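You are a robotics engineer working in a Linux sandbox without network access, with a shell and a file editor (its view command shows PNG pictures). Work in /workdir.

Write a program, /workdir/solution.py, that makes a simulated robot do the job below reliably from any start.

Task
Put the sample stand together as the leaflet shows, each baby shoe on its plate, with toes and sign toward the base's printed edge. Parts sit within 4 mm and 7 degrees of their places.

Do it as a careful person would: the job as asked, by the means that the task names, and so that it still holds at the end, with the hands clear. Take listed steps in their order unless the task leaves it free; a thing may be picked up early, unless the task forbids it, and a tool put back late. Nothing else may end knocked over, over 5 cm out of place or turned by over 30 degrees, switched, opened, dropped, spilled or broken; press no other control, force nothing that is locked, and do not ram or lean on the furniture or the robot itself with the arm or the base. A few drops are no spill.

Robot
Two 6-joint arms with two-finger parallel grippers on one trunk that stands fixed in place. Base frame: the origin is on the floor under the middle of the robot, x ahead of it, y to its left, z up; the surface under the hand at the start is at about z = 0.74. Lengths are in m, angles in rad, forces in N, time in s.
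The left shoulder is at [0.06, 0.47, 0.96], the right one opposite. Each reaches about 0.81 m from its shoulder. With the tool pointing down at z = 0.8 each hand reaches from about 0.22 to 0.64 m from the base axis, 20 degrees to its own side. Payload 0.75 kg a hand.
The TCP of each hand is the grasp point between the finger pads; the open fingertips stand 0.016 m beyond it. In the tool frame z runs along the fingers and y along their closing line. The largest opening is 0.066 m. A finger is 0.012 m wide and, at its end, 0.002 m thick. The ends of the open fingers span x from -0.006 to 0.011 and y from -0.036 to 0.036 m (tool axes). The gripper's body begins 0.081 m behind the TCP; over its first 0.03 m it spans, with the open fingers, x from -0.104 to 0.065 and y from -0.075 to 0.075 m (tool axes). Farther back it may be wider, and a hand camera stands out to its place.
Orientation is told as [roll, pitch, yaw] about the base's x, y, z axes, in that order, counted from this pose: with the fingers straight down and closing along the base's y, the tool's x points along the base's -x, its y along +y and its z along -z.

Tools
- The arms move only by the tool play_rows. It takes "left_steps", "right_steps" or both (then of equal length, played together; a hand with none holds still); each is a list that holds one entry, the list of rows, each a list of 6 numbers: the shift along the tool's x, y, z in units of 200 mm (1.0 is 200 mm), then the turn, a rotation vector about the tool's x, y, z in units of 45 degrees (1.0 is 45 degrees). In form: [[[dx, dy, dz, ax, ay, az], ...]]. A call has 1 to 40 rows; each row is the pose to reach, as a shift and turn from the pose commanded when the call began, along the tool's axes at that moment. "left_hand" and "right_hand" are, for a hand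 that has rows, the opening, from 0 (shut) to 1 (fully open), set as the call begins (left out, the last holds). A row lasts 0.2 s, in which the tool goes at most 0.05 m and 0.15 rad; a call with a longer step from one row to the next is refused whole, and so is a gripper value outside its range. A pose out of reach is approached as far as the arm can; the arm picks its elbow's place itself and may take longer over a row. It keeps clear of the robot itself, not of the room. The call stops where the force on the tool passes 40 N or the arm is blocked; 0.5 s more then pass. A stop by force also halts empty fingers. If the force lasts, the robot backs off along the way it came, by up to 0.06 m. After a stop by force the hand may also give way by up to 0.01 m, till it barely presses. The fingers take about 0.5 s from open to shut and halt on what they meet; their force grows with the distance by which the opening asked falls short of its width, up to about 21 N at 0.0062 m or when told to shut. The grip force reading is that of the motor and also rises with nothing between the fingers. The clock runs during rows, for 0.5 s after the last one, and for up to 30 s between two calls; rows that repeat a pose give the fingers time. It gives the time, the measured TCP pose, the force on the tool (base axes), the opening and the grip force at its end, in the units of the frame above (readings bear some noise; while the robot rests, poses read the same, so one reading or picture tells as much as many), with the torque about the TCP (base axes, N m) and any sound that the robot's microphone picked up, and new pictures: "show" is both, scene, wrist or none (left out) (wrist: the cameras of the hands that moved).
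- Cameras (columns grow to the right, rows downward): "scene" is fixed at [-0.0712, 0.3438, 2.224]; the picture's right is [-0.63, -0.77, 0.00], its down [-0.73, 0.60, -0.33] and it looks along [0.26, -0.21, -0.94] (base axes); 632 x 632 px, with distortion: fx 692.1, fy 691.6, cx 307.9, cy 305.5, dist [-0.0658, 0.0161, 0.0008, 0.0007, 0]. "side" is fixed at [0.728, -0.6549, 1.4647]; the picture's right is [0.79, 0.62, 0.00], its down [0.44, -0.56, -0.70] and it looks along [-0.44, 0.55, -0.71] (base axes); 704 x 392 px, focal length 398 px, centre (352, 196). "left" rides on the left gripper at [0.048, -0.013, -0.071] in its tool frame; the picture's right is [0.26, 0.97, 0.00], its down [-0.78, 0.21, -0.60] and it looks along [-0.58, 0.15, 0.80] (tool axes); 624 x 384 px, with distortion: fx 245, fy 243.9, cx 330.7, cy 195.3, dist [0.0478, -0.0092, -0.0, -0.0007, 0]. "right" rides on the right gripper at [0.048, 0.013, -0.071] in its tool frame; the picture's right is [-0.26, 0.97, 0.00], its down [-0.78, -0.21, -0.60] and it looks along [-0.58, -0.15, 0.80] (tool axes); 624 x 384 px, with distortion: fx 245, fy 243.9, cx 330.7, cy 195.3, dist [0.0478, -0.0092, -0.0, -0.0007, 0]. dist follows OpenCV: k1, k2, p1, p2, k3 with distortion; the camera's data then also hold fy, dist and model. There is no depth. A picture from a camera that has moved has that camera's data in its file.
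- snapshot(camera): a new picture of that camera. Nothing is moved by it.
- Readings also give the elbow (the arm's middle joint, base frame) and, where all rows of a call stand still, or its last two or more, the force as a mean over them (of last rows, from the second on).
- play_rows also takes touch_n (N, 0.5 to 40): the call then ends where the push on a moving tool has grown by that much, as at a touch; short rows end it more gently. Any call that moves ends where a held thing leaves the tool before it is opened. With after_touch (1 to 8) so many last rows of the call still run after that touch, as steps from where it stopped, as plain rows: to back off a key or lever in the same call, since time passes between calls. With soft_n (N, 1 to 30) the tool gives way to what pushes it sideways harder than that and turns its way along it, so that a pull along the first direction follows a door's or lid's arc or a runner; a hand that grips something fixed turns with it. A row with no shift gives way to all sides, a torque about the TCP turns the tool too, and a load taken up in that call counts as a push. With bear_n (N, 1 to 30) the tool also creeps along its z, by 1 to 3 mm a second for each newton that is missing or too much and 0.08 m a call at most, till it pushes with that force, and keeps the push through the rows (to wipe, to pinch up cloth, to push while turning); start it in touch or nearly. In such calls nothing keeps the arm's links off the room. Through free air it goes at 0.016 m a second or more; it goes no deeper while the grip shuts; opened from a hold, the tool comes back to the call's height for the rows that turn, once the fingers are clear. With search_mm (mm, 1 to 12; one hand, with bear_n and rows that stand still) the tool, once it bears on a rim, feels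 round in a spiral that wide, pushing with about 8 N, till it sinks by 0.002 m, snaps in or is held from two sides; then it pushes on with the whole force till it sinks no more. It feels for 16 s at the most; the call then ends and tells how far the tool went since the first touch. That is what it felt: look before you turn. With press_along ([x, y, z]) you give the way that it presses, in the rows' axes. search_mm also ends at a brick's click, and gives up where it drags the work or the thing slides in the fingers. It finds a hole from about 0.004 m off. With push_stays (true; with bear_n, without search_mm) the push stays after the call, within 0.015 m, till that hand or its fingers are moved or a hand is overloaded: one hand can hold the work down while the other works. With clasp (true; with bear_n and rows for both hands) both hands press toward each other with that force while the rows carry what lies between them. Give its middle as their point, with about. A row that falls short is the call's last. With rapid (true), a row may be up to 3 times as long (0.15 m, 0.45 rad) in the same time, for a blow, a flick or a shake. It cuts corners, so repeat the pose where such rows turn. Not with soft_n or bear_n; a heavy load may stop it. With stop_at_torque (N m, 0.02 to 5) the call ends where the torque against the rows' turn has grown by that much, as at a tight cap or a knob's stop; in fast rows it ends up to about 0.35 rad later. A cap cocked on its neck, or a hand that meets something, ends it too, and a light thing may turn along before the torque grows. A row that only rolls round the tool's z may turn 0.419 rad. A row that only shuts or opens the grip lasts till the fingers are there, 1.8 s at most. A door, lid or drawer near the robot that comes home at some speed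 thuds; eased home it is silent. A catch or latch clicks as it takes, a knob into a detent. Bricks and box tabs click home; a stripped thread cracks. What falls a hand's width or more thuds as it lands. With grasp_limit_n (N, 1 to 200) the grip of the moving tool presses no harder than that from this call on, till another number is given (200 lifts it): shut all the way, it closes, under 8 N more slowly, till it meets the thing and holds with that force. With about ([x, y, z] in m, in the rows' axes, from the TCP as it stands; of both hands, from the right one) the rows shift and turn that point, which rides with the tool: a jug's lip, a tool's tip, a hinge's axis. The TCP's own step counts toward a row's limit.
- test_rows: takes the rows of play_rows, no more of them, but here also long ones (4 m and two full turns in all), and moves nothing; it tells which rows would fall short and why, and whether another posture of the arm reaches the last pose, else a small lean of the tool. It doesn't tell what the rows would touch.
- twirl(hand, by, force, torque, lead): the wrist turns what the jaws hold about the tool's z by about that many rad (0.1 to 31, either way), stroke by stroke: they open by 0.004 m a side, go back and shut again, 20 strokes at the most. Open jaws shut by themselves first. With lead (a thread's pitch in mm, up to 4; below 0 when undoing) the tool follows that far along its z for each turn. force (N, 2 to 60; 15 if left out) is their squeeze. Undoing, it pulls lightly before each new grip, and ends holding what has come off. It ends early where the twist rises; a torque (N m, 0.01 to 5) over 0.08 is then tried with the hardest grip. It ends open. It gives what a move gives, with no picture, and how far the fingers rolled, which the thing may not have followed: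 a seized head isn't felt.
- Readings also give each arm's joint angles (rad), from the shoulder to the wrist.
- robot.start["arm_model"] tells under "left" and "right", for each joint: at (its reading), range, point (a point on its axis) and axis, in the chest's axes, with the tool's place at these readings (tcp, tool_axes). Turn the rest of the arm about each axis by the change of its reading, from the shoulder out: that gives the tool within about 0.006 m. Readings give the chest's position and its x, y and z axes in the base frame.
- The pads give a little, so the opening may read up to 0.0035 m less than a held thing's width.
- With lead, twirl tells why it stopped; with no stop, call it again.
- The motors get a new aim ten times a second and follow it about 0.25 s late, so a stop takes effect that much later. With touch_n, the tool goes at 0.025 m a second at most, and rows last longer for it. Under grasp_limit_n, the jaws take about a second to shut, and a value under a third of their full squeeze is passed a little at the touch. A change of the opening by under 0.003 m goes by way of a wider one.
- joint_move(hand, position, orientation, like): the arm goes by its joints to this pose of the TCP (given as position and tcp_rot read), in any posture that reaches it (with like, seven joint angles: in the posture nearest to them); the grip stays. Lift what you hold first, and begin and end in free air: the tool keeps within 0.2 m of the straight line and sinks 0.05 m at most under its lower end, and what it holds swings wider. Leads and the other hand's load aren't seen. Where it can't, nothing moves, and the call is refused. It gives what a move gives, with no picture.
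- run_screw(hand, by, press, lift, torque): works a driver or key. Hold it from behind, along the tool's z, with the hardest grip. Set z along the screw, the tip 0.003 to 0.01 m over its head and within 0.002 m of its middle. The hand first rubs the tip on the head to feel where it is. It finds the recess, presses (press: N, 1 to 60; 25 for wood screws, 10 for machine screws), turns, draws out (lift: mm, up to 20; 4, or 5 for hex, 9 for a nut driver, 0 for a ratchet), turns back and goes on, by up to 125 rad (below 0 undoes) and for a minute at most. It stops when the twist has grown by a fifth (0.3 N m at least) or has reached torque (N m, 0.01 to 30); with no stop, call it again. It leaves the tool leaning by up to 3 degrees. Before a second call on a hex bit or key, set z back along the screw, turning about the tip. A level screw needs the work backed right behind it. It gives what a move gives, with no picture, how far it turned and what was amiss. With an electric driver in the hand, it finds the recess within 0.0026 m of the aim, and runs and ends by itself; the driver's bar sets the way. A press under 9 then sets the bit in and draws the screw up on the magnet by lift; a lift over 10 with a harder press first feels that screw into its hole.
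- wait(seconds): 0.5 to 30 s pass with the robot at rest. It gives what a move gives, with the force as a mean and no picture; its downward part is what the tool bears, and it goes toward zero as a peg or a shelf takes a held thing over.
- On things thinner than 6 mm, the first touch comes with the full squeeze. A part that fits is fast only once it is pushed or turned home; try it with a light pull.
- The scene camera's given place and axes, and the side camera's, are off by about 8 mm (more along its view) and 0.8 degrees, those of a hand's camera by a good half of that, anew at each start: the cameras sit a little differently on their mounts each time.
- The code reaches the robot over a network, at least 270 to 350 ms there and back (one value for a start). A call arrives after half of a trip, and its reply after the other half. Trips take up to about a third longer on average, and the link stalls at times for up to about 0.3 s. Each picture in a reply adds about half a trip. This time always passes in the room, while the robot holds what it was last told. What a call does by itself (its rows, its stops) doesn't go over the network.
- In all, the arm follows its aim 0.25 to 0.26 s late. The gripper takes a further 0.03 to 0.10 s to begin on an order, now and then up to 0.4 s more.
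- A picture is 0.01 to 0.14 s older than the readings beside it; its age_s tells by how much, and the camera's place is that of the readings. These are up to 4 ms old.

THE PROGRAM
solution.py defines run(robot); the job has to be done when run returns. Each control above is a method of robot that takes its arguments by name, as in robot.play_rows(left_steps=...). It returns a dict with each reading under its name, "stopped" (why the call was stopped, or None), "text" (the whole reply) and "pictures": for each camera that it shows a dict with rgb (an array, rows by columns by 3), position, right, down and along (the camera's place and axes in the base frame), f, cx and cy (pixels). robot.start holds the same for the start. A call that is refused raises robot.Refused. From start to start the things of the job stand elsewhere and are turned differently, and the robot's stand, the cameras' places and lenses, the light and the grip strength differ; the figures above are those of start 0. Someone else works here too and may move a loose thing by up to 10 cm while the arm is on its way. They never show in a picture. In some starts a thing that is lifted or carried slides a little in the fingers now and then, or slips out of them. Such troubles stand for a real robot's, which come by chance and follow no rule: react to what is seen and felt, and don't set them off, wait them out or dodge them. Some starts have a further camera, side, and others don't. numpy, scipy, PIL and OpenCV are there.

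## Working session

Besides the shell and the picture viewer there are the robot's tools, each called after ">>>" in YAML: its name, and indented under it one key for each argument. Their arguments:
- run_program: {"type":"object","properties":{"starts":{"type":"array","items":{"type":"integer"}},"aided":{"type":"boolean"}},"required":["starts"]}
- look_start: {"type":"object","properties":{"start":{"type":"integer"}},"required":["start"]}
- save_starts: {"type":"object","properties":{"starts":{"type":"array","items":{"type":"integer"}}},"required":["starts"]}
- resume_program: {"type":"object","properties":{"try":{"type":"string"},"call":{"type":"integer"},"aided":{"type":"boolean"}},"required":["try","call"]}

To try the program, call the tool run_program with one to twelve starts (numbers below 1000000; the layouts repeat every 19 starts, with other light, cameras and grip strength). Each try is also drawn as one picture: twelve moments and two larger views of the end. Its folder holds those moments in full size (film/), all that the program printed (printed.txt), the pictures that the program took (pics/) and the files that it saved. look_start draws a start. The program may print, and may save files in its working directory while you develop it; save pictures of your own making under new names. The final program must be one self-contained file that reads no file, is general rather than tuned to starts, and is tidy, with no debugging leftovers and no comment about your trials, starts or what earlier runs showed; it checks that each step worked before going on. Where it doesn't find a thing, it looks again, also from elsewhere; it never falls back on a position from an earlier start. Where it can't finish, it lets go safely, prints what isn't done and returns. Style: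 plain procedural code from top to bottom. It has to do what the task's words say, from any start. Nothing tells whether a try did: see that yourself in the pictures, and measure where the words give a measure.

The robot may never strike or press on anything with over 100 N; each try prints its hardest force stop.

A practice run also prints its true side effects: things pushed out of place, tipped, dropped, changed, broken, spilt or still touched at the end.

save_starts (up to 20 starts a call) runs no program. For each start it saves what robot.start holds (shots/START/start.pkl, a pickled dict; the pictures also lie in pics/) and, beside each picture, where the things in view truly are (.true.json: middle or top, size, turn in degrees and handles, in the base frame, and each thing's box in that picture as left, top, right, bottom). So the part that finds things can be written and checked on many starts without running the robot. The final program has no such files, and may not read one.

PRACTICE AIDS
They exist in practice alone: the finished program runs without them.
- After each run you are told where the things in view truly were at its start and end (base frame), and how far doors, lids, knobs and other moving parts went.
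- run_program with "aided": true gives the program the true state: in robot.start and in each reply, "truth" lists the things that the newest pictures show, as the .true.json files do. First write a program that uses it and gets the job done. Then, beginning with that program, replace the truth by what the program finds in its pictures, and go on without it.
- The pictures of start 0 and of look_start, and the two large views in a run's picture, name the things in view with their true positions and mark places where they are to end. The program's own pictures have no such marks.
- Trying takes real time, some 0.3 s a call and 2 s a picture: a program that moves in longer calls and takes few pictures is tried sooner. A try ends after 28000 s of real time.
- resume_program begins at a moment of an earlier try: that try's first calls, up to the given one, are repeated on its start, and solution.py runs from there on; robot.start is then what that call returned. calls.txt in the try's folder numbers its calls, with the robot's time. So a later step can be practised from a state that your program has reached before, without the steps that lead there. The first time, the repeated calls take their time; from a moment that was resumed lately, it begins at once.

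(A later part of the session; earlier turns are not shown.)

```bash
cd /workdir && ls && ls runs | tail -20 && ls runs/031_start405 runs/031_start405/pics | head -80
```

```text
a1.txt
a2.txt
all20.pkl
b_shapes_ba.py
ba.py
build.py
c1.py
c2.py
cal.pkl
cal0.py
cal1.py
cal2.py
col.pkl
cu.py
d1.py
dev.py
ds.py
e1.py
e10.py
e11.py
e12.py
e2.py
e3.py
e4.py
e5.py
e6.py
e7.py
e8.py
e9.py
ed.py
edit1.py
ex.py
fa.py
fin.py
fing.pkl
fo.py
fo1.txt
fo2.txt
fp.py
fq.py
gl.py
h1.txt
h2.txt
ho.py
kin.py
ld.py
leaf.pkl
lf.py
lib0.py
lib1.py
m1.py
m2.py
m3.py
m4.py
m5.py
m6.py
m7.py
m8.py
mg.py
mg2.py
mont.py
ov.py
p1.py
pics
pl.py
pl1.txt
pl2.txt
q1.py
q2.py
q3.py
q4.py
q5.py
q6.py
q7.py
q8.py
rp.py
rs.py
runs
seg.sh
sh.py
sh2.py
shoe_ds.pkl
shoe_fit.pkl
shoe_p.pkl
shoeviews.pkl
shots
sl.py
sm.py
solution.py
solution_dev.py
sp.pkl
sp20.pkl
src
src.pkl
src_v1
src_v2
src_v2.pkl
src_v3
src_v4
src_v5
src_v6
src_v7
src_v8
src_v9
st
start0
t1.py
t2.py
t3.py
t4.py
t5.py
t6.py
t7.py
t8.py
t9.py
tr.py
trace.py
trace.txt
v
vis0.py
wr.py
wrap.py
y1.py
y2.py
y3.py
y4.py
028_start209
030_start205
030_start210
030_start211
030_start212
030_start213
030_start301
030_start302
031_start404
031_start405
031_start406
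031_start407
031_start408
031_start409
031_start410
031_start411
031_start412
031_start413
031_start414
031_start415
runs/031_start405:
calls.txt
film
film.png
log.pkl
o036.jpg
o037.jpg
o038.jpg
o039.jpg
o040.jpg
o041.jpg
o042.jpg
o046.jpg
o047.jpg
o050.jpg
o050w.jpg
o052.jpg
o052w.jpg
o054.jpg
o054w.jpg
o067.jpg
o067w.jpg
o069.jpg
o069w.jpg
o080.jpg
o080w.jpg
o082.jpg
o083.jpg
o084.jpg
o090.jpg
o091.jpg
o094.jpg
o094w.jpg
o096.jpg
o096w.jpg
o098.jpg
o098w.jpg
o112.jpg
o112w.jpg
o115.jpg
o116.jpg
o117.jpg
o122.jpg
o123.jpg
o126.jpg
o126w.jpg
o128.jpg
o128w.jpg
o130.jpg
o130w.jpg
o145.jpg
o145w.jpg
o147.jpg
o148.jpg
o149.jpg
o155.jpg
o156.jpg
o159.jpg
o159w.jpg
o161.jpg
o161w.jpg
o163.jpg
o163w.jpg
o174.jpg
o174w.jpg
o176.jpg
o177.jpg
o178.jpg
o184.jpg
o185.jpg
o188.jpg
o188w.jpg
o190.jpg
o190w.jpg
o192.jpg
o192w.jpg
o207.jpg
o207w.jpg
o209.jpg
o210.jpg
```

```bash
cd /workdir && wc -l src/* && cat src/e_find.py
```

```text
   149 src/a_geometry.py
   222 src/b_shapes.py
   130 src/c_filter.py
   372 src/d_vision.py
   309 src/e_find.py
   118 src/f_motion.py
   152 src/g_room.py
   284 src/h_look.py
   320 src/i_plan.py
   482 src/j_act.py
  2538 total
# ---------------------------------------------------------------- finding things

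TABLE_AREA = np.array([(0.19, -0.62), (0.93, 1.0)])
UPRIGHT = np.eye(4)
STANDS_AT = {"sign": 0.006}
# The directions, in its own axes, that may point down once a part has fallen.
FALLS_ON = {"post": [(0, -1, 0)], "plate": [(0, 0.05, 1)], "sign": [(0, 1, 0)],
            "shoe": [(1, -0.08, 0), (-1, -0.08, 0), (0.4, 0.5, 0.77), (-0.4, 0.5, 0.77)]}


def rests_of(kind):
    """How a thing may rest: first as it stands at the start, then fallen, on the table or on the base."""
    lying = []
    for down in FALLS_ON.get(kind.split()[-1], ()):
        rest = pose(Rotation.align_vectors([-Z], [down])[0].as_matrix())
        corners = apply(rest, SHAPES[kind].corners)
        lying.append(shift(*-(corners.min(0) + corners.max(0))[:2] / 2, -corners[:, 2].min()) @ rest)
    return [shift(z=STANDS_AT.get(kind, 0))] + lying + [shift(z=BASE_TOP) @ rest for rest in [UPRIGHT] + lying if lying]


def add_thing(name, kind):
    thing = WORLD.things[name] = add_node(name, None, np.eye(4), spread(1e-3, 1e-3))
    thing.kind, thing.shape, thing.seen, thing.hunch = kind, SHAPES[kind], None, None
    thing.known, thing.lost, thing.placed = False, False, False
    thing.troubles, thing.puts, thing.misses, thing.sightings, thing.failures = 0, 0, 0, 0, []
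    return thing


def middle(thing):
    return apply(where(thing), (thing.shape.low + thing.shape.high)[None] / 2)[0]


def known_depths(view, eye, colour):
    """For each pixel, how far one sees past the known things; nowhere past those of this colour."""
    rays = view.camera.rays @ eye[:3, :3].T
    depth = np.minimum(enter_things([SCREEN], eye[:3, 3], rays), 9)
    for thing in WORLD.things.values():
        if thing.known and thing.kind != "leaflet":
            carried = view.camera.parent and rides_on(thing, view.camera.parent)
            frame = inverse(eye @ relative(thing, view.camera) if carried else where(thing))
            bounds = np.array([(thing.shape.low, thing.shape.high)])
            start, ways = apply(frame, eye[None, :3, 3])[0], rays @ frame[:3, :3].T
            near = np.flatnonzero(enter_boxes(bounds, start, ways, 0.003) < 9)
            enter = enter_boxes(thing.shape.boxes, start, ways[near], 0.003)
            depth[near] = np.minimum(depth[near], np.where((enter < 9) & (thing.shape.colour == colour), 0, enter))
    return cv2.resize(depth.reshape(view.camera.grid).astype(np.float32), None, fx=COARSE, fy=COARSE)


def colour_evidence(views, colour):
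    return [(view, view_pose(view), likeness(smooth(view) ** (1 / GAMMA), view.camera, colour).astype(np.float32),
             known_depths(view, view_pose(view), colour)) for view in views]


def colour_layer(evidence, points):
    """How far the views agree that these points have the colour."""
    total, weight = 0.003, 0.01
    for view, eye, like, depth in evidence:
        seen = apply(inverse(eye), points)
        pixels, distance = project(view.camera, seen), np.linalg.norm(seen, axis=-1)
        clear = (seen[..., 2] > 0.03) & (pixels > 1).all(-1) & (pixels < view.camera.size - 2).all(-1)
        clear &= (sample(view.hidden, pixels) < 0.1) & (sample(depth, pixels) > distance - 0.006)
        share = clear * np.minimum(1, (0.3 / distance) ** 2)
        total, weight = total + share * sample(like, pixels), weight + share
    return (total / weight).astype(np.float32)


def likely_places(shape, rest, evidence, area, count):
    """Poses at which a shape, resting like this on the table, best fills a patch of its colour."""
    corners = apply(rest, shape.corners)
    radius, foot, top = np.hypot(*corners[:, :2].T).max(), max(corners[:, 2].min(), 0), corners[:, 2].max()
    cell = 0.008 if radius > 0.15 else 0.004
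    xs, ys = [np.arange(low - radius - 0.02, high + radius + 0.02, cell) for low, high in area.T]
    half = int(radius / cell) + 5
    heights = list(foot + (top - foot) * np.array([0.1, 0.37, 0.63, 0.9] if top - foot > 0.04 else [0.7]))
    heights += [top + 0.015] * int(top - foot > 0.04)
    layers = [colour_layer(evidence, np.stack(np.meshgrid(xs, ys, [TABLE + z]), -1)[:, :, 0]) for z in heights]
    patch = np.stack(np.meshgrid(*[np.arange(-half, half + 1) * cell] * 2, [0.0]), -1)[:, :, 0]
    cuts = []
    for z in heights:
        local = apply(inverse(rest), patch + Z * min(z, top - 0.003))
        inside = np.min([(local @ p[:, :3].T + p[:, 3]).max(-1) for p in shape.planes], 0) < cell / 2
        cuts.append(inside.astype(np.float32))
    yaws, scores = np.arange(0, 360, 10 if radius > 0.03 else 30), []
    for yaw in yaws:
        spin, score = cv2.getRotationMatrix2D((half, half), -float(yaw), 1), 0
        for z, layer, cut in zip(heights, layers, cuts):
            inside = cv2.warpAffine(cut, spin, cut.shape)
            ring = cv2.dilate(inside, np.ones((9, 9))) - cv2.dilate(inside, np.ones((3, 3)))
            inside, ring = inside / (inside.sum() + 1e-6), ring / (ring.sum() + 1e-6)
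            score = score + cv2.filter2D(layer, -1, -inside / 2 if z > top else inside - ring)
        scores.append(score / min(len(heights), 4))
    scores = np.array(scores)
    scores[:, (ys < area[0, 1]) | (ys > area[1, 1])] = scores[:, :, (xs < area[0, 0]) | (xs > area[1, 0])] = 0
    places, gap = [], int(np.clip(radius * 0.4, 0.02, 0.06) / cell)
    for _ in range(count):
        k, row, column = np.unravel_index(scores.argmax(), scores.shape)
        if scores[k, row, column] < 0.12:
            break
        places.append((scores[k, row, column], shift(xs[column], ys[row], TABLE) @ turn(Z, np.radians(yaws[k])), rest))
        scores[:, max(row - gap, 0):row + gap + 1, max(column - gap, 0):column + gap + 1] = 0
    return places


def remember():
    nodes = [(n, n.parent, (n.error if n.side else n.local).copy(), n.side and n.q) for n in WORLD.nodes]
    return WORLD.cov.copy(), nodes


def recall(memory):
    WORLD.cov = memory[0].copy()
    for node, parent, value, q in memory[1]:
        node.parent = parent
        if node.side:
            node.error, node.q = value.copy(), q
        else:
            node.local = value.copy()


def track_in(views, thing):
    """Measure a thing in earlier views. Gives how well it fits them, from 0 to 1."""
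    now = {arm.side: arm.q for arm in WORLD.arms.values()}
    fitted, size = 0.0, 4.0
    for view in views:
        if view.camera.parent:
            set_joints(view.camera.parent, view.q)
        seen = track(view, thing)
        if seen is not None:
            share = min(thing.fit.size, 40)
            fitted, size = fitted + share * thing.fit.support * (1 if seen else 0.5), size + share
    for side, q in now.items():
        set_joints(WORLD.arms[side], q)
    return fitted / size


def best_views(views, shape, place, count):
    """The views that show most of a shape at this place, and from different sides."""
    worth, sides, chosen = [], [], []
    for view in views:
        placed = inverse(view_pose(view)) @ place
        points = apply(placed, shape.edges[::7, :3])
        clear = in_frame(view.camera, points) & (sample(view.hidden, project(view.camera, points)[None])[0] < 0.1)
        clear &= enter_things([(SCREEN[0], inverse(view_pose(view)))], 0 * Z, points) > 1
        worth.append(clear.mean() ** 2 / np.linalg.norm(points.mean(0)))
        sides.append(unit(inverse(placed)[:3, 3]))
    worth = np.where(np.array(worth) > 0.15, worth, 0)
    while len(chosen) < count and worth.any():
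        best = worth.argmax()
        chosen.append(views[best])
        worth *= 1 - 0.5 * np.exp(-np.sum((sides - sides[best]) ** 2, 1) / 0.2)
        worth[best] = 0
    return chosen


def face_sign(sign, views):
    """Turn the sign round if its purple face shows on the side taken for its back."""
    grid, front = np.array([(x, 0, z) for x in np.linspace(-0.065, 0.065, 9) for z in np.linspace(0.02, 0.064, 5)]), 0
    for view in views:
        placed = inverse(view_pose(view)) @ where(sign)
        pixels = project(view.camera, apply(placed, grid))[None]
        clear = in_frame(view.camera, apply(placed, grid)) & (sample(view.hidden, pixels)[0] < 0.1)
        like = likeness(sample(view.rgb, pixels)[0].astype(np.float32), view.camera, "sign")
        eye = inverse(placed)[:3, 3] - grid.mean(0)
        front -= (like - 0.3) @ clear * eye[1] / np.linalg.norm(eye) ** 3
    if front < 0:
        change = np.eye(len(WORLD.cov))
        change[sign.at, sign.at] = adjoint(turn(Z, np.pi))
        sign.local, WORLD.cov = sign.local @ turn(Z, np.pi), change @ WORLD.cov @ change.T


def is_sunk(thing):
    """Whether a thing reaches well into the base or the table."""
    base, points = WORLD.things["base"], apply(where(thing), skin(thing.shape)[:, :3])
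    gaps = box_gaps(apply(inverse(where(base)), points), base.shape.boxes)
    return min(points[:, 2].min() - TABLE, gaps.min()) < -0.008


def is_double(thing):
    """Whether another thing is known to be in this very place."""
    return any(t.known and np.linalg.norm(middle(t) - middle(thing)) < 0.015 for t in WORLD.things.values())


def locate(thing, views, area=TABLE_AREA, fallen=False, hints=()):
    """Search views for a thing and take in the best place that holds up. False if none does.

    A fallen thing may lean on something, or be at one of the poses hinted at. A place that
    nearly holds up is kept as the thing's hunch.
    """
    was_known, thing.known = thing.known, False
    evidence, rests = colour_evidence(views, thing.shape.colour), rests_of(thing.kind)[:None if fallen else 1]
    places = [p for rest in rests for p in likely_places(thing.shape, rest, evidence, area, 3)]
    places = sorted(places, key=lambda p: -p[0])[:2 + len(rests)]
    before, trials, centre = remember(), [], shift(*(thing.shape.low + thing.shape.high) / 2)

    def try_pose(guess, sigmas, about, chosen, bonus, may_sink=not fallen):
        relocate(thing, None, guess, spread(0, 0))
        loosen(thing, sigmas, about)
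        support = track_in(chosen, thing) + bonus
        if (may_sink or not is_sunk(thing)) and not is_double(thing):
            trials.append(Bag(support=support, memory=remember(), place=thing.local, chosen=chosen, bonus=bonus))
            trials.sort(key=lambda trial: -trial.support)
        recall(before)

    for score, spot, rest in places:
        chosen, upright = best_views(views, thing.shape, spot @ rest, 3 + fallen), rest[2, 2] > 0.99
        guesses = shift(np.arange(-3, 4) * 0.013) if thing.kind == "rack" else turn(Z, (0, np.pi))
        if upright and "post" in thing.kind:
            guesses = turn(Z, np.radians(range(0, 180 if thing.kind == "sign post" else 90, 30)))
        lean, height = (0.002, 0.004 if thing.kind in POST_LENGTH else 0.0003) if upright else (0.12, 0.005)
        swing, slide = 0.15 if "post" in thing.kind else 0.08, 0.012 if thing.kind == "base" else 0.005
        for guess in guesses:
            sigmas = spread((lean, lean, swing), (slide, slide, height))
            try_pose(spot @ guess @ rest, sigmas, inverse(rest), chosen, 0.3 * (score - places[0][0]))
    for hint in hints:
        try_pose(hint, spread(0.08, 0.005), centre, best_views(views, thing.shape, hint, 4), 0, True)
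    # A plate has nearly the same outline whichever way up it lies.
    flips = [turn(axis, np.pi) for axis in (X, Y, Z, Y) if thing.kind == "plate"] + [UPRIGHT] * 4
    for leaders in (4, 2) if fallen and len(rests) > 1 else ():
        for trial, flip in product(trials[:leaders], flips):
            guess = trial.place @ centre @ flip @ from_twist(RANDOM.normal(0, spread(0.15, 0.003))) @ inverse(centre)
            try_pose(shift(z=RANDOM.uniform(0, 0.012)) @ guess, spread(0.12, 0.005), centre, trial.chosen, trial.bonus)
    spare = trials[0].support - NEEDED_SUPPORT[thing.shape.colour] if trials else -1
    found = spare > 0.08
    thing.known, thing.hunch = was_known or found, trials[0].place if spare > -0.1 else None
    if found:
        recall(trials[0].memory)
        thing.misses = 0
        if thing.kind == "sign":
            face_sign(thing, views)
    return found


def tell_posts_apart(views):
    """The posts differ in length alone: name each by the length that fits it best."""
    names, before, fits = list(POST_LENGTH), remember(), np.zeros((3, 3))
    posts = [WORLD.things[name] for name in names]
    for i, post in enumerate(posts):
        chosen = best_views(views, SHAPES["long post"], where(post), 4)
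        for j, name in enumerate(names):
            post.shape = SHAPES[name]
            standing = shift(z=TABLE + 0.002 - post.local[2, 3]) @ post.local
            relocate(post, None, standing, spread((0.002, 0.002, 0.1), 0.003))
            fits[i, j] = track_in(chosen, post)
            recall(before)
        post.shape = SHAPES[post.kind]
    for post, j in zip(posts, linear_sum_assignment(-fits)[1]):
        post.name, post.kind, post.shape = names[j], names[j], SHAPES[names[j]]
        WORLD.things[post.name] = post


def track_all(views, thing):
    """Measure a thing in the views just taken, and note whether it is there. Gives how well it fits."""
    verdicts, support = [], 0
    for view in views:
        if np.linalg.norm(middle(thing) - where(view.camera)[:3, 3]) < (0.6 if thing.kind == "base" else 0.42):
            verdicts.append(track(view, thing))
            if verdicts[-1]:
                support += thing.fit.firmness if holder_of(thing) else thing.fit.support
    thing.sightings = verdicts.count(True)
    thing.seen = True if thing.sightings else False if False in verdicts else None
    return support


def track_afresh(views, thing, guesses, sigmas, about=UPRIGHT, loyalty=0.0):
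    """Measure a thing that may have moved, from several guesses at its pose in its parent.

    With loyalty, it is taken not to have moved unless a guess fits better by that much, nor to
    have moved far unless that fits better again.
    """
    before, best, trials = remember(), (0, None), [(guess, sigmas, -loyalty / 2) for guess in guesses]
    if loyalty:
        trials += [(thing.local, share * sigmas, bonus * loyalty) for share, bonus in ((0, 1), (1, 0), (3, -2))]
    for (guess, looseness, bonus), first in product(trials, range(len(views))):
        thing.local = guess
        loosen(thing, looseness, about)
        support = track_all(views[first:] + views[:first], thing)
        if support and support + bonus > best[0]:
            best = support + bonus, remember(), thing.fit, thing.sightings
        recall(before)
    if best[1]:
        recall(best[1])
        thing.fit, thing.sightings, thing.seen, thing.misses = *best[2:], True, 0
    return bool(best[1])


def locate_leaflet(leaflet, view):
    """Find the leaning sheet in the scene picture: it is the patch with dark print on white."""
    grey = view.rgb.astype(np.float32).mean(2)
    paper = cv2.morphologyEx(grey, cv2.MORPH_CLOSE, np.ones((7, 7)))
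    ink = cv2.GaussianBlur((grey < 0.8 * paper).astype(np.float32), (0, 0), 4)
    clear = view.hidden < 0.1
    bright = np.clip(paper / np.percentile(paper[clear & (ink > 0.1)], 85) * 4 - 2.8, 0, 1)
    printed = cv2.GaussianBlur(bright * (0.35 + np.minimum(ink * 8, 0.65)), (0, 0), 1.5)
    like = np.where(clear, printed, 0.3).astype(np.float32)
    grid = np.array([(x, y, 0) for x in np.linspace(-1.1, 1.1, 12) for y in np.linspace(-1.14, 1.14, 9)])
    inside = np.abs(grid).max(1) < 1
    points = apply(SHEET, grid * (0.21, 0.1485, 0) + (0, 0.1485, 0))
    weight = np.where(inside, 1 / inside.sum(), -0.7 / (~inside).sum())
    centre, span = np.array([0.7, 0.2, -np.pi / 2]), np.array([0.3, 0.9, 0.8])
    for batches in (15, 2, 1, 1):
        x, y, yaw = (centre + span * RANDOM.uniform(-1, 1, (2000 * batches, 3))).T
        places = shift(x, y, TABLE) @ turn(Z, yaw)
        scores = np.concatenate([sample(like, project(view.camera, apply(inverse(view.eye) @ some, points))) @ weight
                                 for some in np.split(places, batches)])
        centre, span = np.array([x, y, yaw])[:, scores.argmax()], np.minimum(span / 2, (0.05, 0.05, 0.2))
    if scores.max() > 0.3:
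        relocate(leaflet, None, places[scores.argmax()], spread((0.005, 0.002, 0.05), (0.02, 0.02, 0.001)))
        leaflet.known = True
        track(view, leaflet)
    return leaflet.known
```

```bash
cd /workdir && cat src/h_look.py
```

```text
# ---------------------------------------------------------------- looking


def take_view(arm, reply=None):
    return make_view(arm.camera, (reply or WORLD.robot.snapshot(camera=arm.side))["pictures"][arm.side])


def scene_view():
    return make_view(WORLD.cameras["scene"], WORLD.robot.snapshot(camera="scene")["pictures"]["scene"])


def look(arm, reply=None, skip=None):
    """Take a picture with a hand's camera, and the other's if that watches; measure all that is near."""
    views = ([take_view(other_arm(arm))] if arm.watched else []) + [take_view(arm, reply)]
    eye = where(arm.camera)[:3, 3]
    for thing in sorted(WORLD.things.values(), key=lambda t: np.linalg.norm(middle(t) - eye) - (t.kind == "base")):
        thing.seen = None
        if thing.known and thing is not skip and thing.kind != "block":
            track_all(views, thing)
            thing.misses = 0 if thing.seen else thing.misses + (thing.seen is False and not holder_of(thing))
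            if thing.kind == "base" and thing.sightings == len(views) == 1:
                balance_white(views[0], thing)
    return views


def shows(arm, tcp, points, width):
    """For hand poses and points in the room: whether the camera would see them, and from how far."""
    seen = apply(inverse(tcp @ arm.camera.local), points)
    clear = in_frame(arm.camera, seen, 8)
    clear[clear] = enter_fingers(arm.camera.local, width, seen[clear], 0.002) > 1
    return clear, np.linalg.norm(seen, axis=-1)


def unblocked(arm, tcp, points, subjects):
    """Whether neither the other arm nor a thing hides these points, which lie on the subjects."""
    eye, other = (tcp @ arm.camera.local)[:3, 3], other_arm(arm)
    rays = points - eye
    behind = enter_balls(*robot_balls(other.side, true_joints(other), other.width), eye, unit(rays))
    return (behind > np.linalg.norm(rays, axis=1)) & (enter_things(blockers_of(*subjects), eye, rays) > 1)


def choose_viewpoint(arm, points, distances, worth, subjects, judge):
    """A posture from which the camera sees as many of the points as it can; None if there is none.

    judge gives a factor for each posture and its line of sight.
    """
    count = 3000
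    worth = np.broadcast_to(worth, len(points)) / np.broadcast_to(worth, len(points)).sum()
    targets = points[RANDOM.choice(len(points), count, p=worth)]
    tcp = turn(Z, RANDOM.uniform(-np.pi, np.pi, count)) @ turn(Y, RANDOM.normal(0.1, 0.5, count))
    tcp = tcp @ turn(X, RANDOM.normal(0, 0.3, count)) @ TOOL_DOWN
    sight = (tcp @ arm.camera.local)[:, :3, :3] @ unit(np.array([0, -0.35, 1]))
    tcp[:, :3, 3] = targets - sight * RANDOM.uniform(*distances, (count, 1)) - tcp[:, :3, :3] @ arm.camera.local[:3, 3]
    q = solve(arm.side, tcp)
    keep = np.flatnonzero((joint_room(q) > 0.1) & (sight[:, 2] < -0.3))[:250]
    if len(keep):
        keep = keep[free_room(arm, q[keep], arm.width, obstacles()) > 0.035]
    if not len(keep):
        return None
    q, tcp = q[keep], tcp[keep]
    clear, distance = shows(arm, tcp, points, arm.width)
    value = clear * worth * np.minimum(1, distances[1] / distance) ** 3
    value *= ((1 - 0.04 * np.abs(q - true_joints(arm)).max(1)) * judge(q, sight[keep]))[:, None]
    best = np.argsort(-value.sum(1))[:40]
    value = np.array([value[k] @ unblocked(arm, tcp[k], points, subjects) for k in best])
    return q[best[value.argmax()]] if value.max() > 0 else None


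def look_at(arm, points, distances, earlier, worth=1.0, subjects=()):
    """Look at points from another side than in the earlier views. Gives the new views."""
    eyes = np.reshape([view.eye[:3, 3] for view in earlier], (-1, 1, 3))

    def novelty(q, sight):
        gaps = np.linalg.norm((forward(arm.side, q) @ arm.camera.local)[:, :3, 3] - eyes, axis=-1)
        return np.prod(1 - 0.6 * np.exp(-(gaps / distances[0] * 1.5) ** 2), 0)

    q = choose_viewpoint(arm, points, distances, worth, subjects, novelty)
    return [] if q is None else look(arm, travel(arm, q, show="wrist", rest=3))


def edge_points(thing, count=60):
    return apply(where(thing), thing.shape.edges[::len(thing.shape.edges) // count + 1, :3])


def watch(arm, part, seated, mate):
    """Bring the other hand's camera to where it sees a held part and its mate, across the fingers."""
    watcher, hand = other_arm(arm), seated @ inverse(part.local)
    ahead, radii = robot_balls(arm.side, solve(arm.side, np.array([hand, hand @ shift(z=-0.1)])), OPENING, load_of(arm))

    def judge(q, sight):
        balls = robot_balls(watcher.side, q, watcher.width)
        gaps = np.min([ball_gaps(*balls, centres, radii) for centres in ahead], 0)
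        return (gaps > 0.055) * (0.3 + np.abs(sight @ hand[:3, 1]))

    groups = [apply(seated @ inverse(where(part)), edge_points(part)), edge_points(mate, 120)]
    worth = [np.exp(-np.linalg.norm(points - seated[:3, 3], axis=1) / 0.06) for points in groups]
    worth = np.concatenate([share / share.sum() for share in worth])
    q = choose_viewpoint(watcher, np.vstack(groups), (0.17, 0.26), worth, (part, mate), judge)
    if q is None:
        q = choose_viewpoint(watcher, np.vstack(groups), (0.26, 0.38), worth, (part, mate), judge)
    if q is not None and plan_travel(watcher, q, watcher.width) is not None:
        travel(watcher, q, rest=3)
        arm.watched = True


def table_points(area, step=0.04):
    xs, ys = [np.arange(low, high, step) for low, high in area.T]
    return np.stack(np.meshgrid(xs, ys, [TABLE + 0.02]), -1).reshape(-1, 3)


def survey(area, count, arms, distances=(0.25, 0.42)):
    """Pictures that between them cover an area of the table."""
    points, views = table_points(area), []
    worth = np.ones(len(points))
    for arm in arms:
        reach = np.hypot(*(points - SHOULDER[arm.side])[:, :2].T)
        for _ in range(count):
            views += look_at(arm, points, distances, views, worth * np.where(reach < 0.8, 1, 0.02))
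            clear, distance = shows(arm, where(arm), points, arm.width)
            worth *= 1 - 0.7 * clear * np.minimum(1, distances[1] / distance) ** 3
        if len(arms) > 1:
            park(arm)
    return views


def get_ready(robot):
    """Set up the filter, learn how each camera sits on its hand, and park the arms."""
    WORLD.robot, WORLD.cov, WORLD.nodes = robot, np.zeros((0, 0)), []
    WORLD.arms, WORLD.cameras, WORLD.things, WORLD.base_drawn = {}, {}, {}, False
    # Till things are found, the hands stay above the tallest part and, farther out, the leaflet.
    WORLD.unknown = [(np.array([[(x, -1, 0), (2, y, z)]]), UPRIGHT) for x, y, z in ((0.2, 1.2, 0.93), (0.6, 0.3, 1.01))]
    for side in SIDES:
        arm = WORLD.arms[side] = add_arm(side, solve(side, read_pose(robot.start, side)))
        arm.camera, arm.lag = add_camera(side, robot.start["pictures"][side], arm), JOINT_LAG.copy()
        arm.width, arm.near, arm.watched = robot.start[side + "_grip_width"], False, False
    for side, arm in WORLD.arms.items():
        get_in_step(arm)
        inward = unit((SHOULDER[side] - where(arm)[:3, 3]) * (1, 1, 0)) * 0.06
        glide(arm, [shift(*inward[:2], max(1.06 - where(arm)[2, 3], 0)) @ where(arm)], 0.03)
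        good = 0
        for k, opening in enumerate((0.035, OPENING) * 3):
            posture = PARKED[side] + (0, 0.3, -0.2, 0, -0.2 * (k // 2), 0.3 * (k // 2))
            good += track_fingers(arm, travel(arm, posture, opening, show="wrist", rest=5)["pictures"][side])
            if good >= 2 and opening == OPENING:
                break
        else:
            raise Trouble(f"the {side} camera doesn't show the fingers")


def search(thing, views, area=TABLE_AREA, fallen=False, hints=()):
    """Locate a thing. If the views leave it in doubt, add close ones of its likeliest place and go by those."""
    if locate(thing, views, area, fallen, hints):
        return True
    if thing.hunch is None:
        return False
    points, closer = apply(thing.hunch @ inverse(where(thing)), edge_points(thing)), []
    arm = nearest_arms(points.mean(0))[0]
    make_way(arm)
    for _ in range(3):
        closer += look_at(arm, points, (0.2, 0.35), closer, subjects=(thing,))
    park(arm)
    views += closer
    return bool(closer) and locate(thing, closer, around(points.mean(0), 0.06), fallen, hints)


def find_everything():
    """Forget all things, and look the table over till each is found."""
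    base, leaflet = add_thing("base", "base"), add_thing("leaflet", "leaflet")
    for name in ["sign", "block", *SHOE_PLATES, *PLATE_POSTS, "sign post", "rack", *reversed(POST_LENGTH)]:
        add_thing(name, "plate" if name in PLATE_POSTS else name)
    wanted = [thing for thing in WORLD.things.values() if thing.kind not in ("block", "leaflet")]
    arms, posts, views = list(WORLD.arms.values()), [WORLD.things[name] for name in POST_LENGTH], []
    add_camera("scene", WORLD.robot.start["pictures"]["scene"], None)
    for attempt in range(3):
        views += survey(TABLE_AREA + [(0.04, 0.1), (-0.08, -0.08)], 3 if attempt else 5, arms)
        if not base.known:
            guess_white(views)
        if not base.known and search(base, views):
            for arm in arms:
                views += look_over(arm, base, 2)
                park(arm)
            for view in best_views(views, base.shape, where(base), len(views)):
                if track_in([view], base) > 0.3:
                    balance_white(view, base)
        if base.known and not leaflet.known:
            view = scene_view()
            if track(view, base):
                balance_white(view, base)
            if locate_leaflet(leaflet, view):
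                track_in(best_views(views, leaflet.shape, where(leaflet), 3), leaflet)
        for post in posts if not all(post.known for post in posts) else ():
            post.known = False
        for thing in wanted:
            if base.known and not thing.known and search(thing, views):
                track_in(best_views(views, thing.shape, where(thing), 6)[3:], thing)
                place_block(thing)
        if all(thing.known or (thing.kind == "rack" and attempt) for thing in wanted):
            break
    else:
        raise Trouble("not found: " + ", ".join(thing.name for thing in wanted if not thing.known))
    look_closer(posts + [WORLD.things["sign post"]], views)
    WORLD.unknown = [] if leaflet.known else WORLD.unknown[1:]
    WORLD.table_spots = np.array([middle(thing)[:2] for thing in wanted if thing.known])


def around(point, reach):
    return np.clip([point[:2] - reach, point[:2] + reach], *TABLE_AREA)


def nearest_arms(point):
    return sorted(WORLD.arms.values(), key=lambda arm: np.linalg.norm(SHOULDER[arm.side] - point))


def look_closer(posts, views):
    """Thin posts are easily misjudged from afar: look at each from two sides, and find it anew."""
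    for post in posts:
        arm = nearest_arms(middle(post))[0]
        make_way(arm)
        views = views + look_over(arm, post, 2, (0.2, 0.3))
    tell_posts_apart(views)
    locate(WORLD.things["rack"], views)
    for post in posts:
        locate(post, views, around(middle(post), 0.045))


def riders_of(thing):
    return [t for t in WORLD.things.values() if t is not thing and rides_on(t, thing)]


def find_again(thing):
    """Search for a thing that isn't where it was: round about there first, then farther and farther."""
    near, views, blind, arms = middle(thing)[:2], [], WORLD.unknown, nearest_arms(middle(thing))
    top = max(apply(where(t), t.shape.corners)[:, 2].max() for t in [thing] + riders_of(thing))
    ghosts = [(np.array([[(*near - 0.12, 0), (*near + 0.12, top if thing.known else TABLE + 0.08)]]), UPRIGHT)]
    seats = [] if thing.known else goals_of(thing.name)[:1]
    for reach, count, lookers in ((0.13, 2, 1), (0.2, 3, 1), (0.35, 3, 2), (1.5, 5, 2)):
        area, fallen = around(near, reach), not thing.known or reach > 0.15
        WORLD.unknown = blind + ghosts + [(thing.shape.boxes, seat) for seat in seats]
        try:
            make_way(arms[0])
            views += survey(area, count, arms[:lookers], (0.17, 0.3) if reach < 0.3 else (0.25, 0.42))
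            views += [scene_view()] if lookers > 1 else []
            found = search(thing, views, area, fallen, seats)
        finally:
            WORLD.unknown = blind
        if found:
            if fallen:
                arm = nearest_arms(middle(thing))[0]
                make_way(arm)
                views += look_over(arm, thing, 2, (0.2, 0.3))
                locate(thing, views, around(middle(thing), 0.06), True, [where(thing), *seats])
            place_block(thing)
            return True
    return False


def park(arm):
    arm.watched = other_arm(arm).watched = False
    if np.abs(true_joints(arm) - PARKED[arm.side]).max() > 0.1:
        travel(arm, PARKED[arm.side])


def make_way(arm):
    """Park the other arm; where this one stands in its way, this one goes first."""
    other = other_arm(arm)
    if plan_travel(other, PARKED[other.side], other.width) is None:
        park(arm)
    park(other)


def look_over(arm, thing, count, distances=(0.2, 0.4)):
    views = []
    for _ in range(count):
        views += look_at(arm, edge_points(thing), distances, views, subjects=(thing,))
    return views


def place_block(sign):
    """The block that the sign stands in is right under it."""
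    if sign.kind == "sign" and where(sign)[2, 2] > 0.95 and where(sign)[2, 3] < TABLE + 0.015:
        block = WORLD.things["block"]
        block.local, block.known = shift(z=TABLE - where(sign)[2, 3]) @ where(sign), True
```

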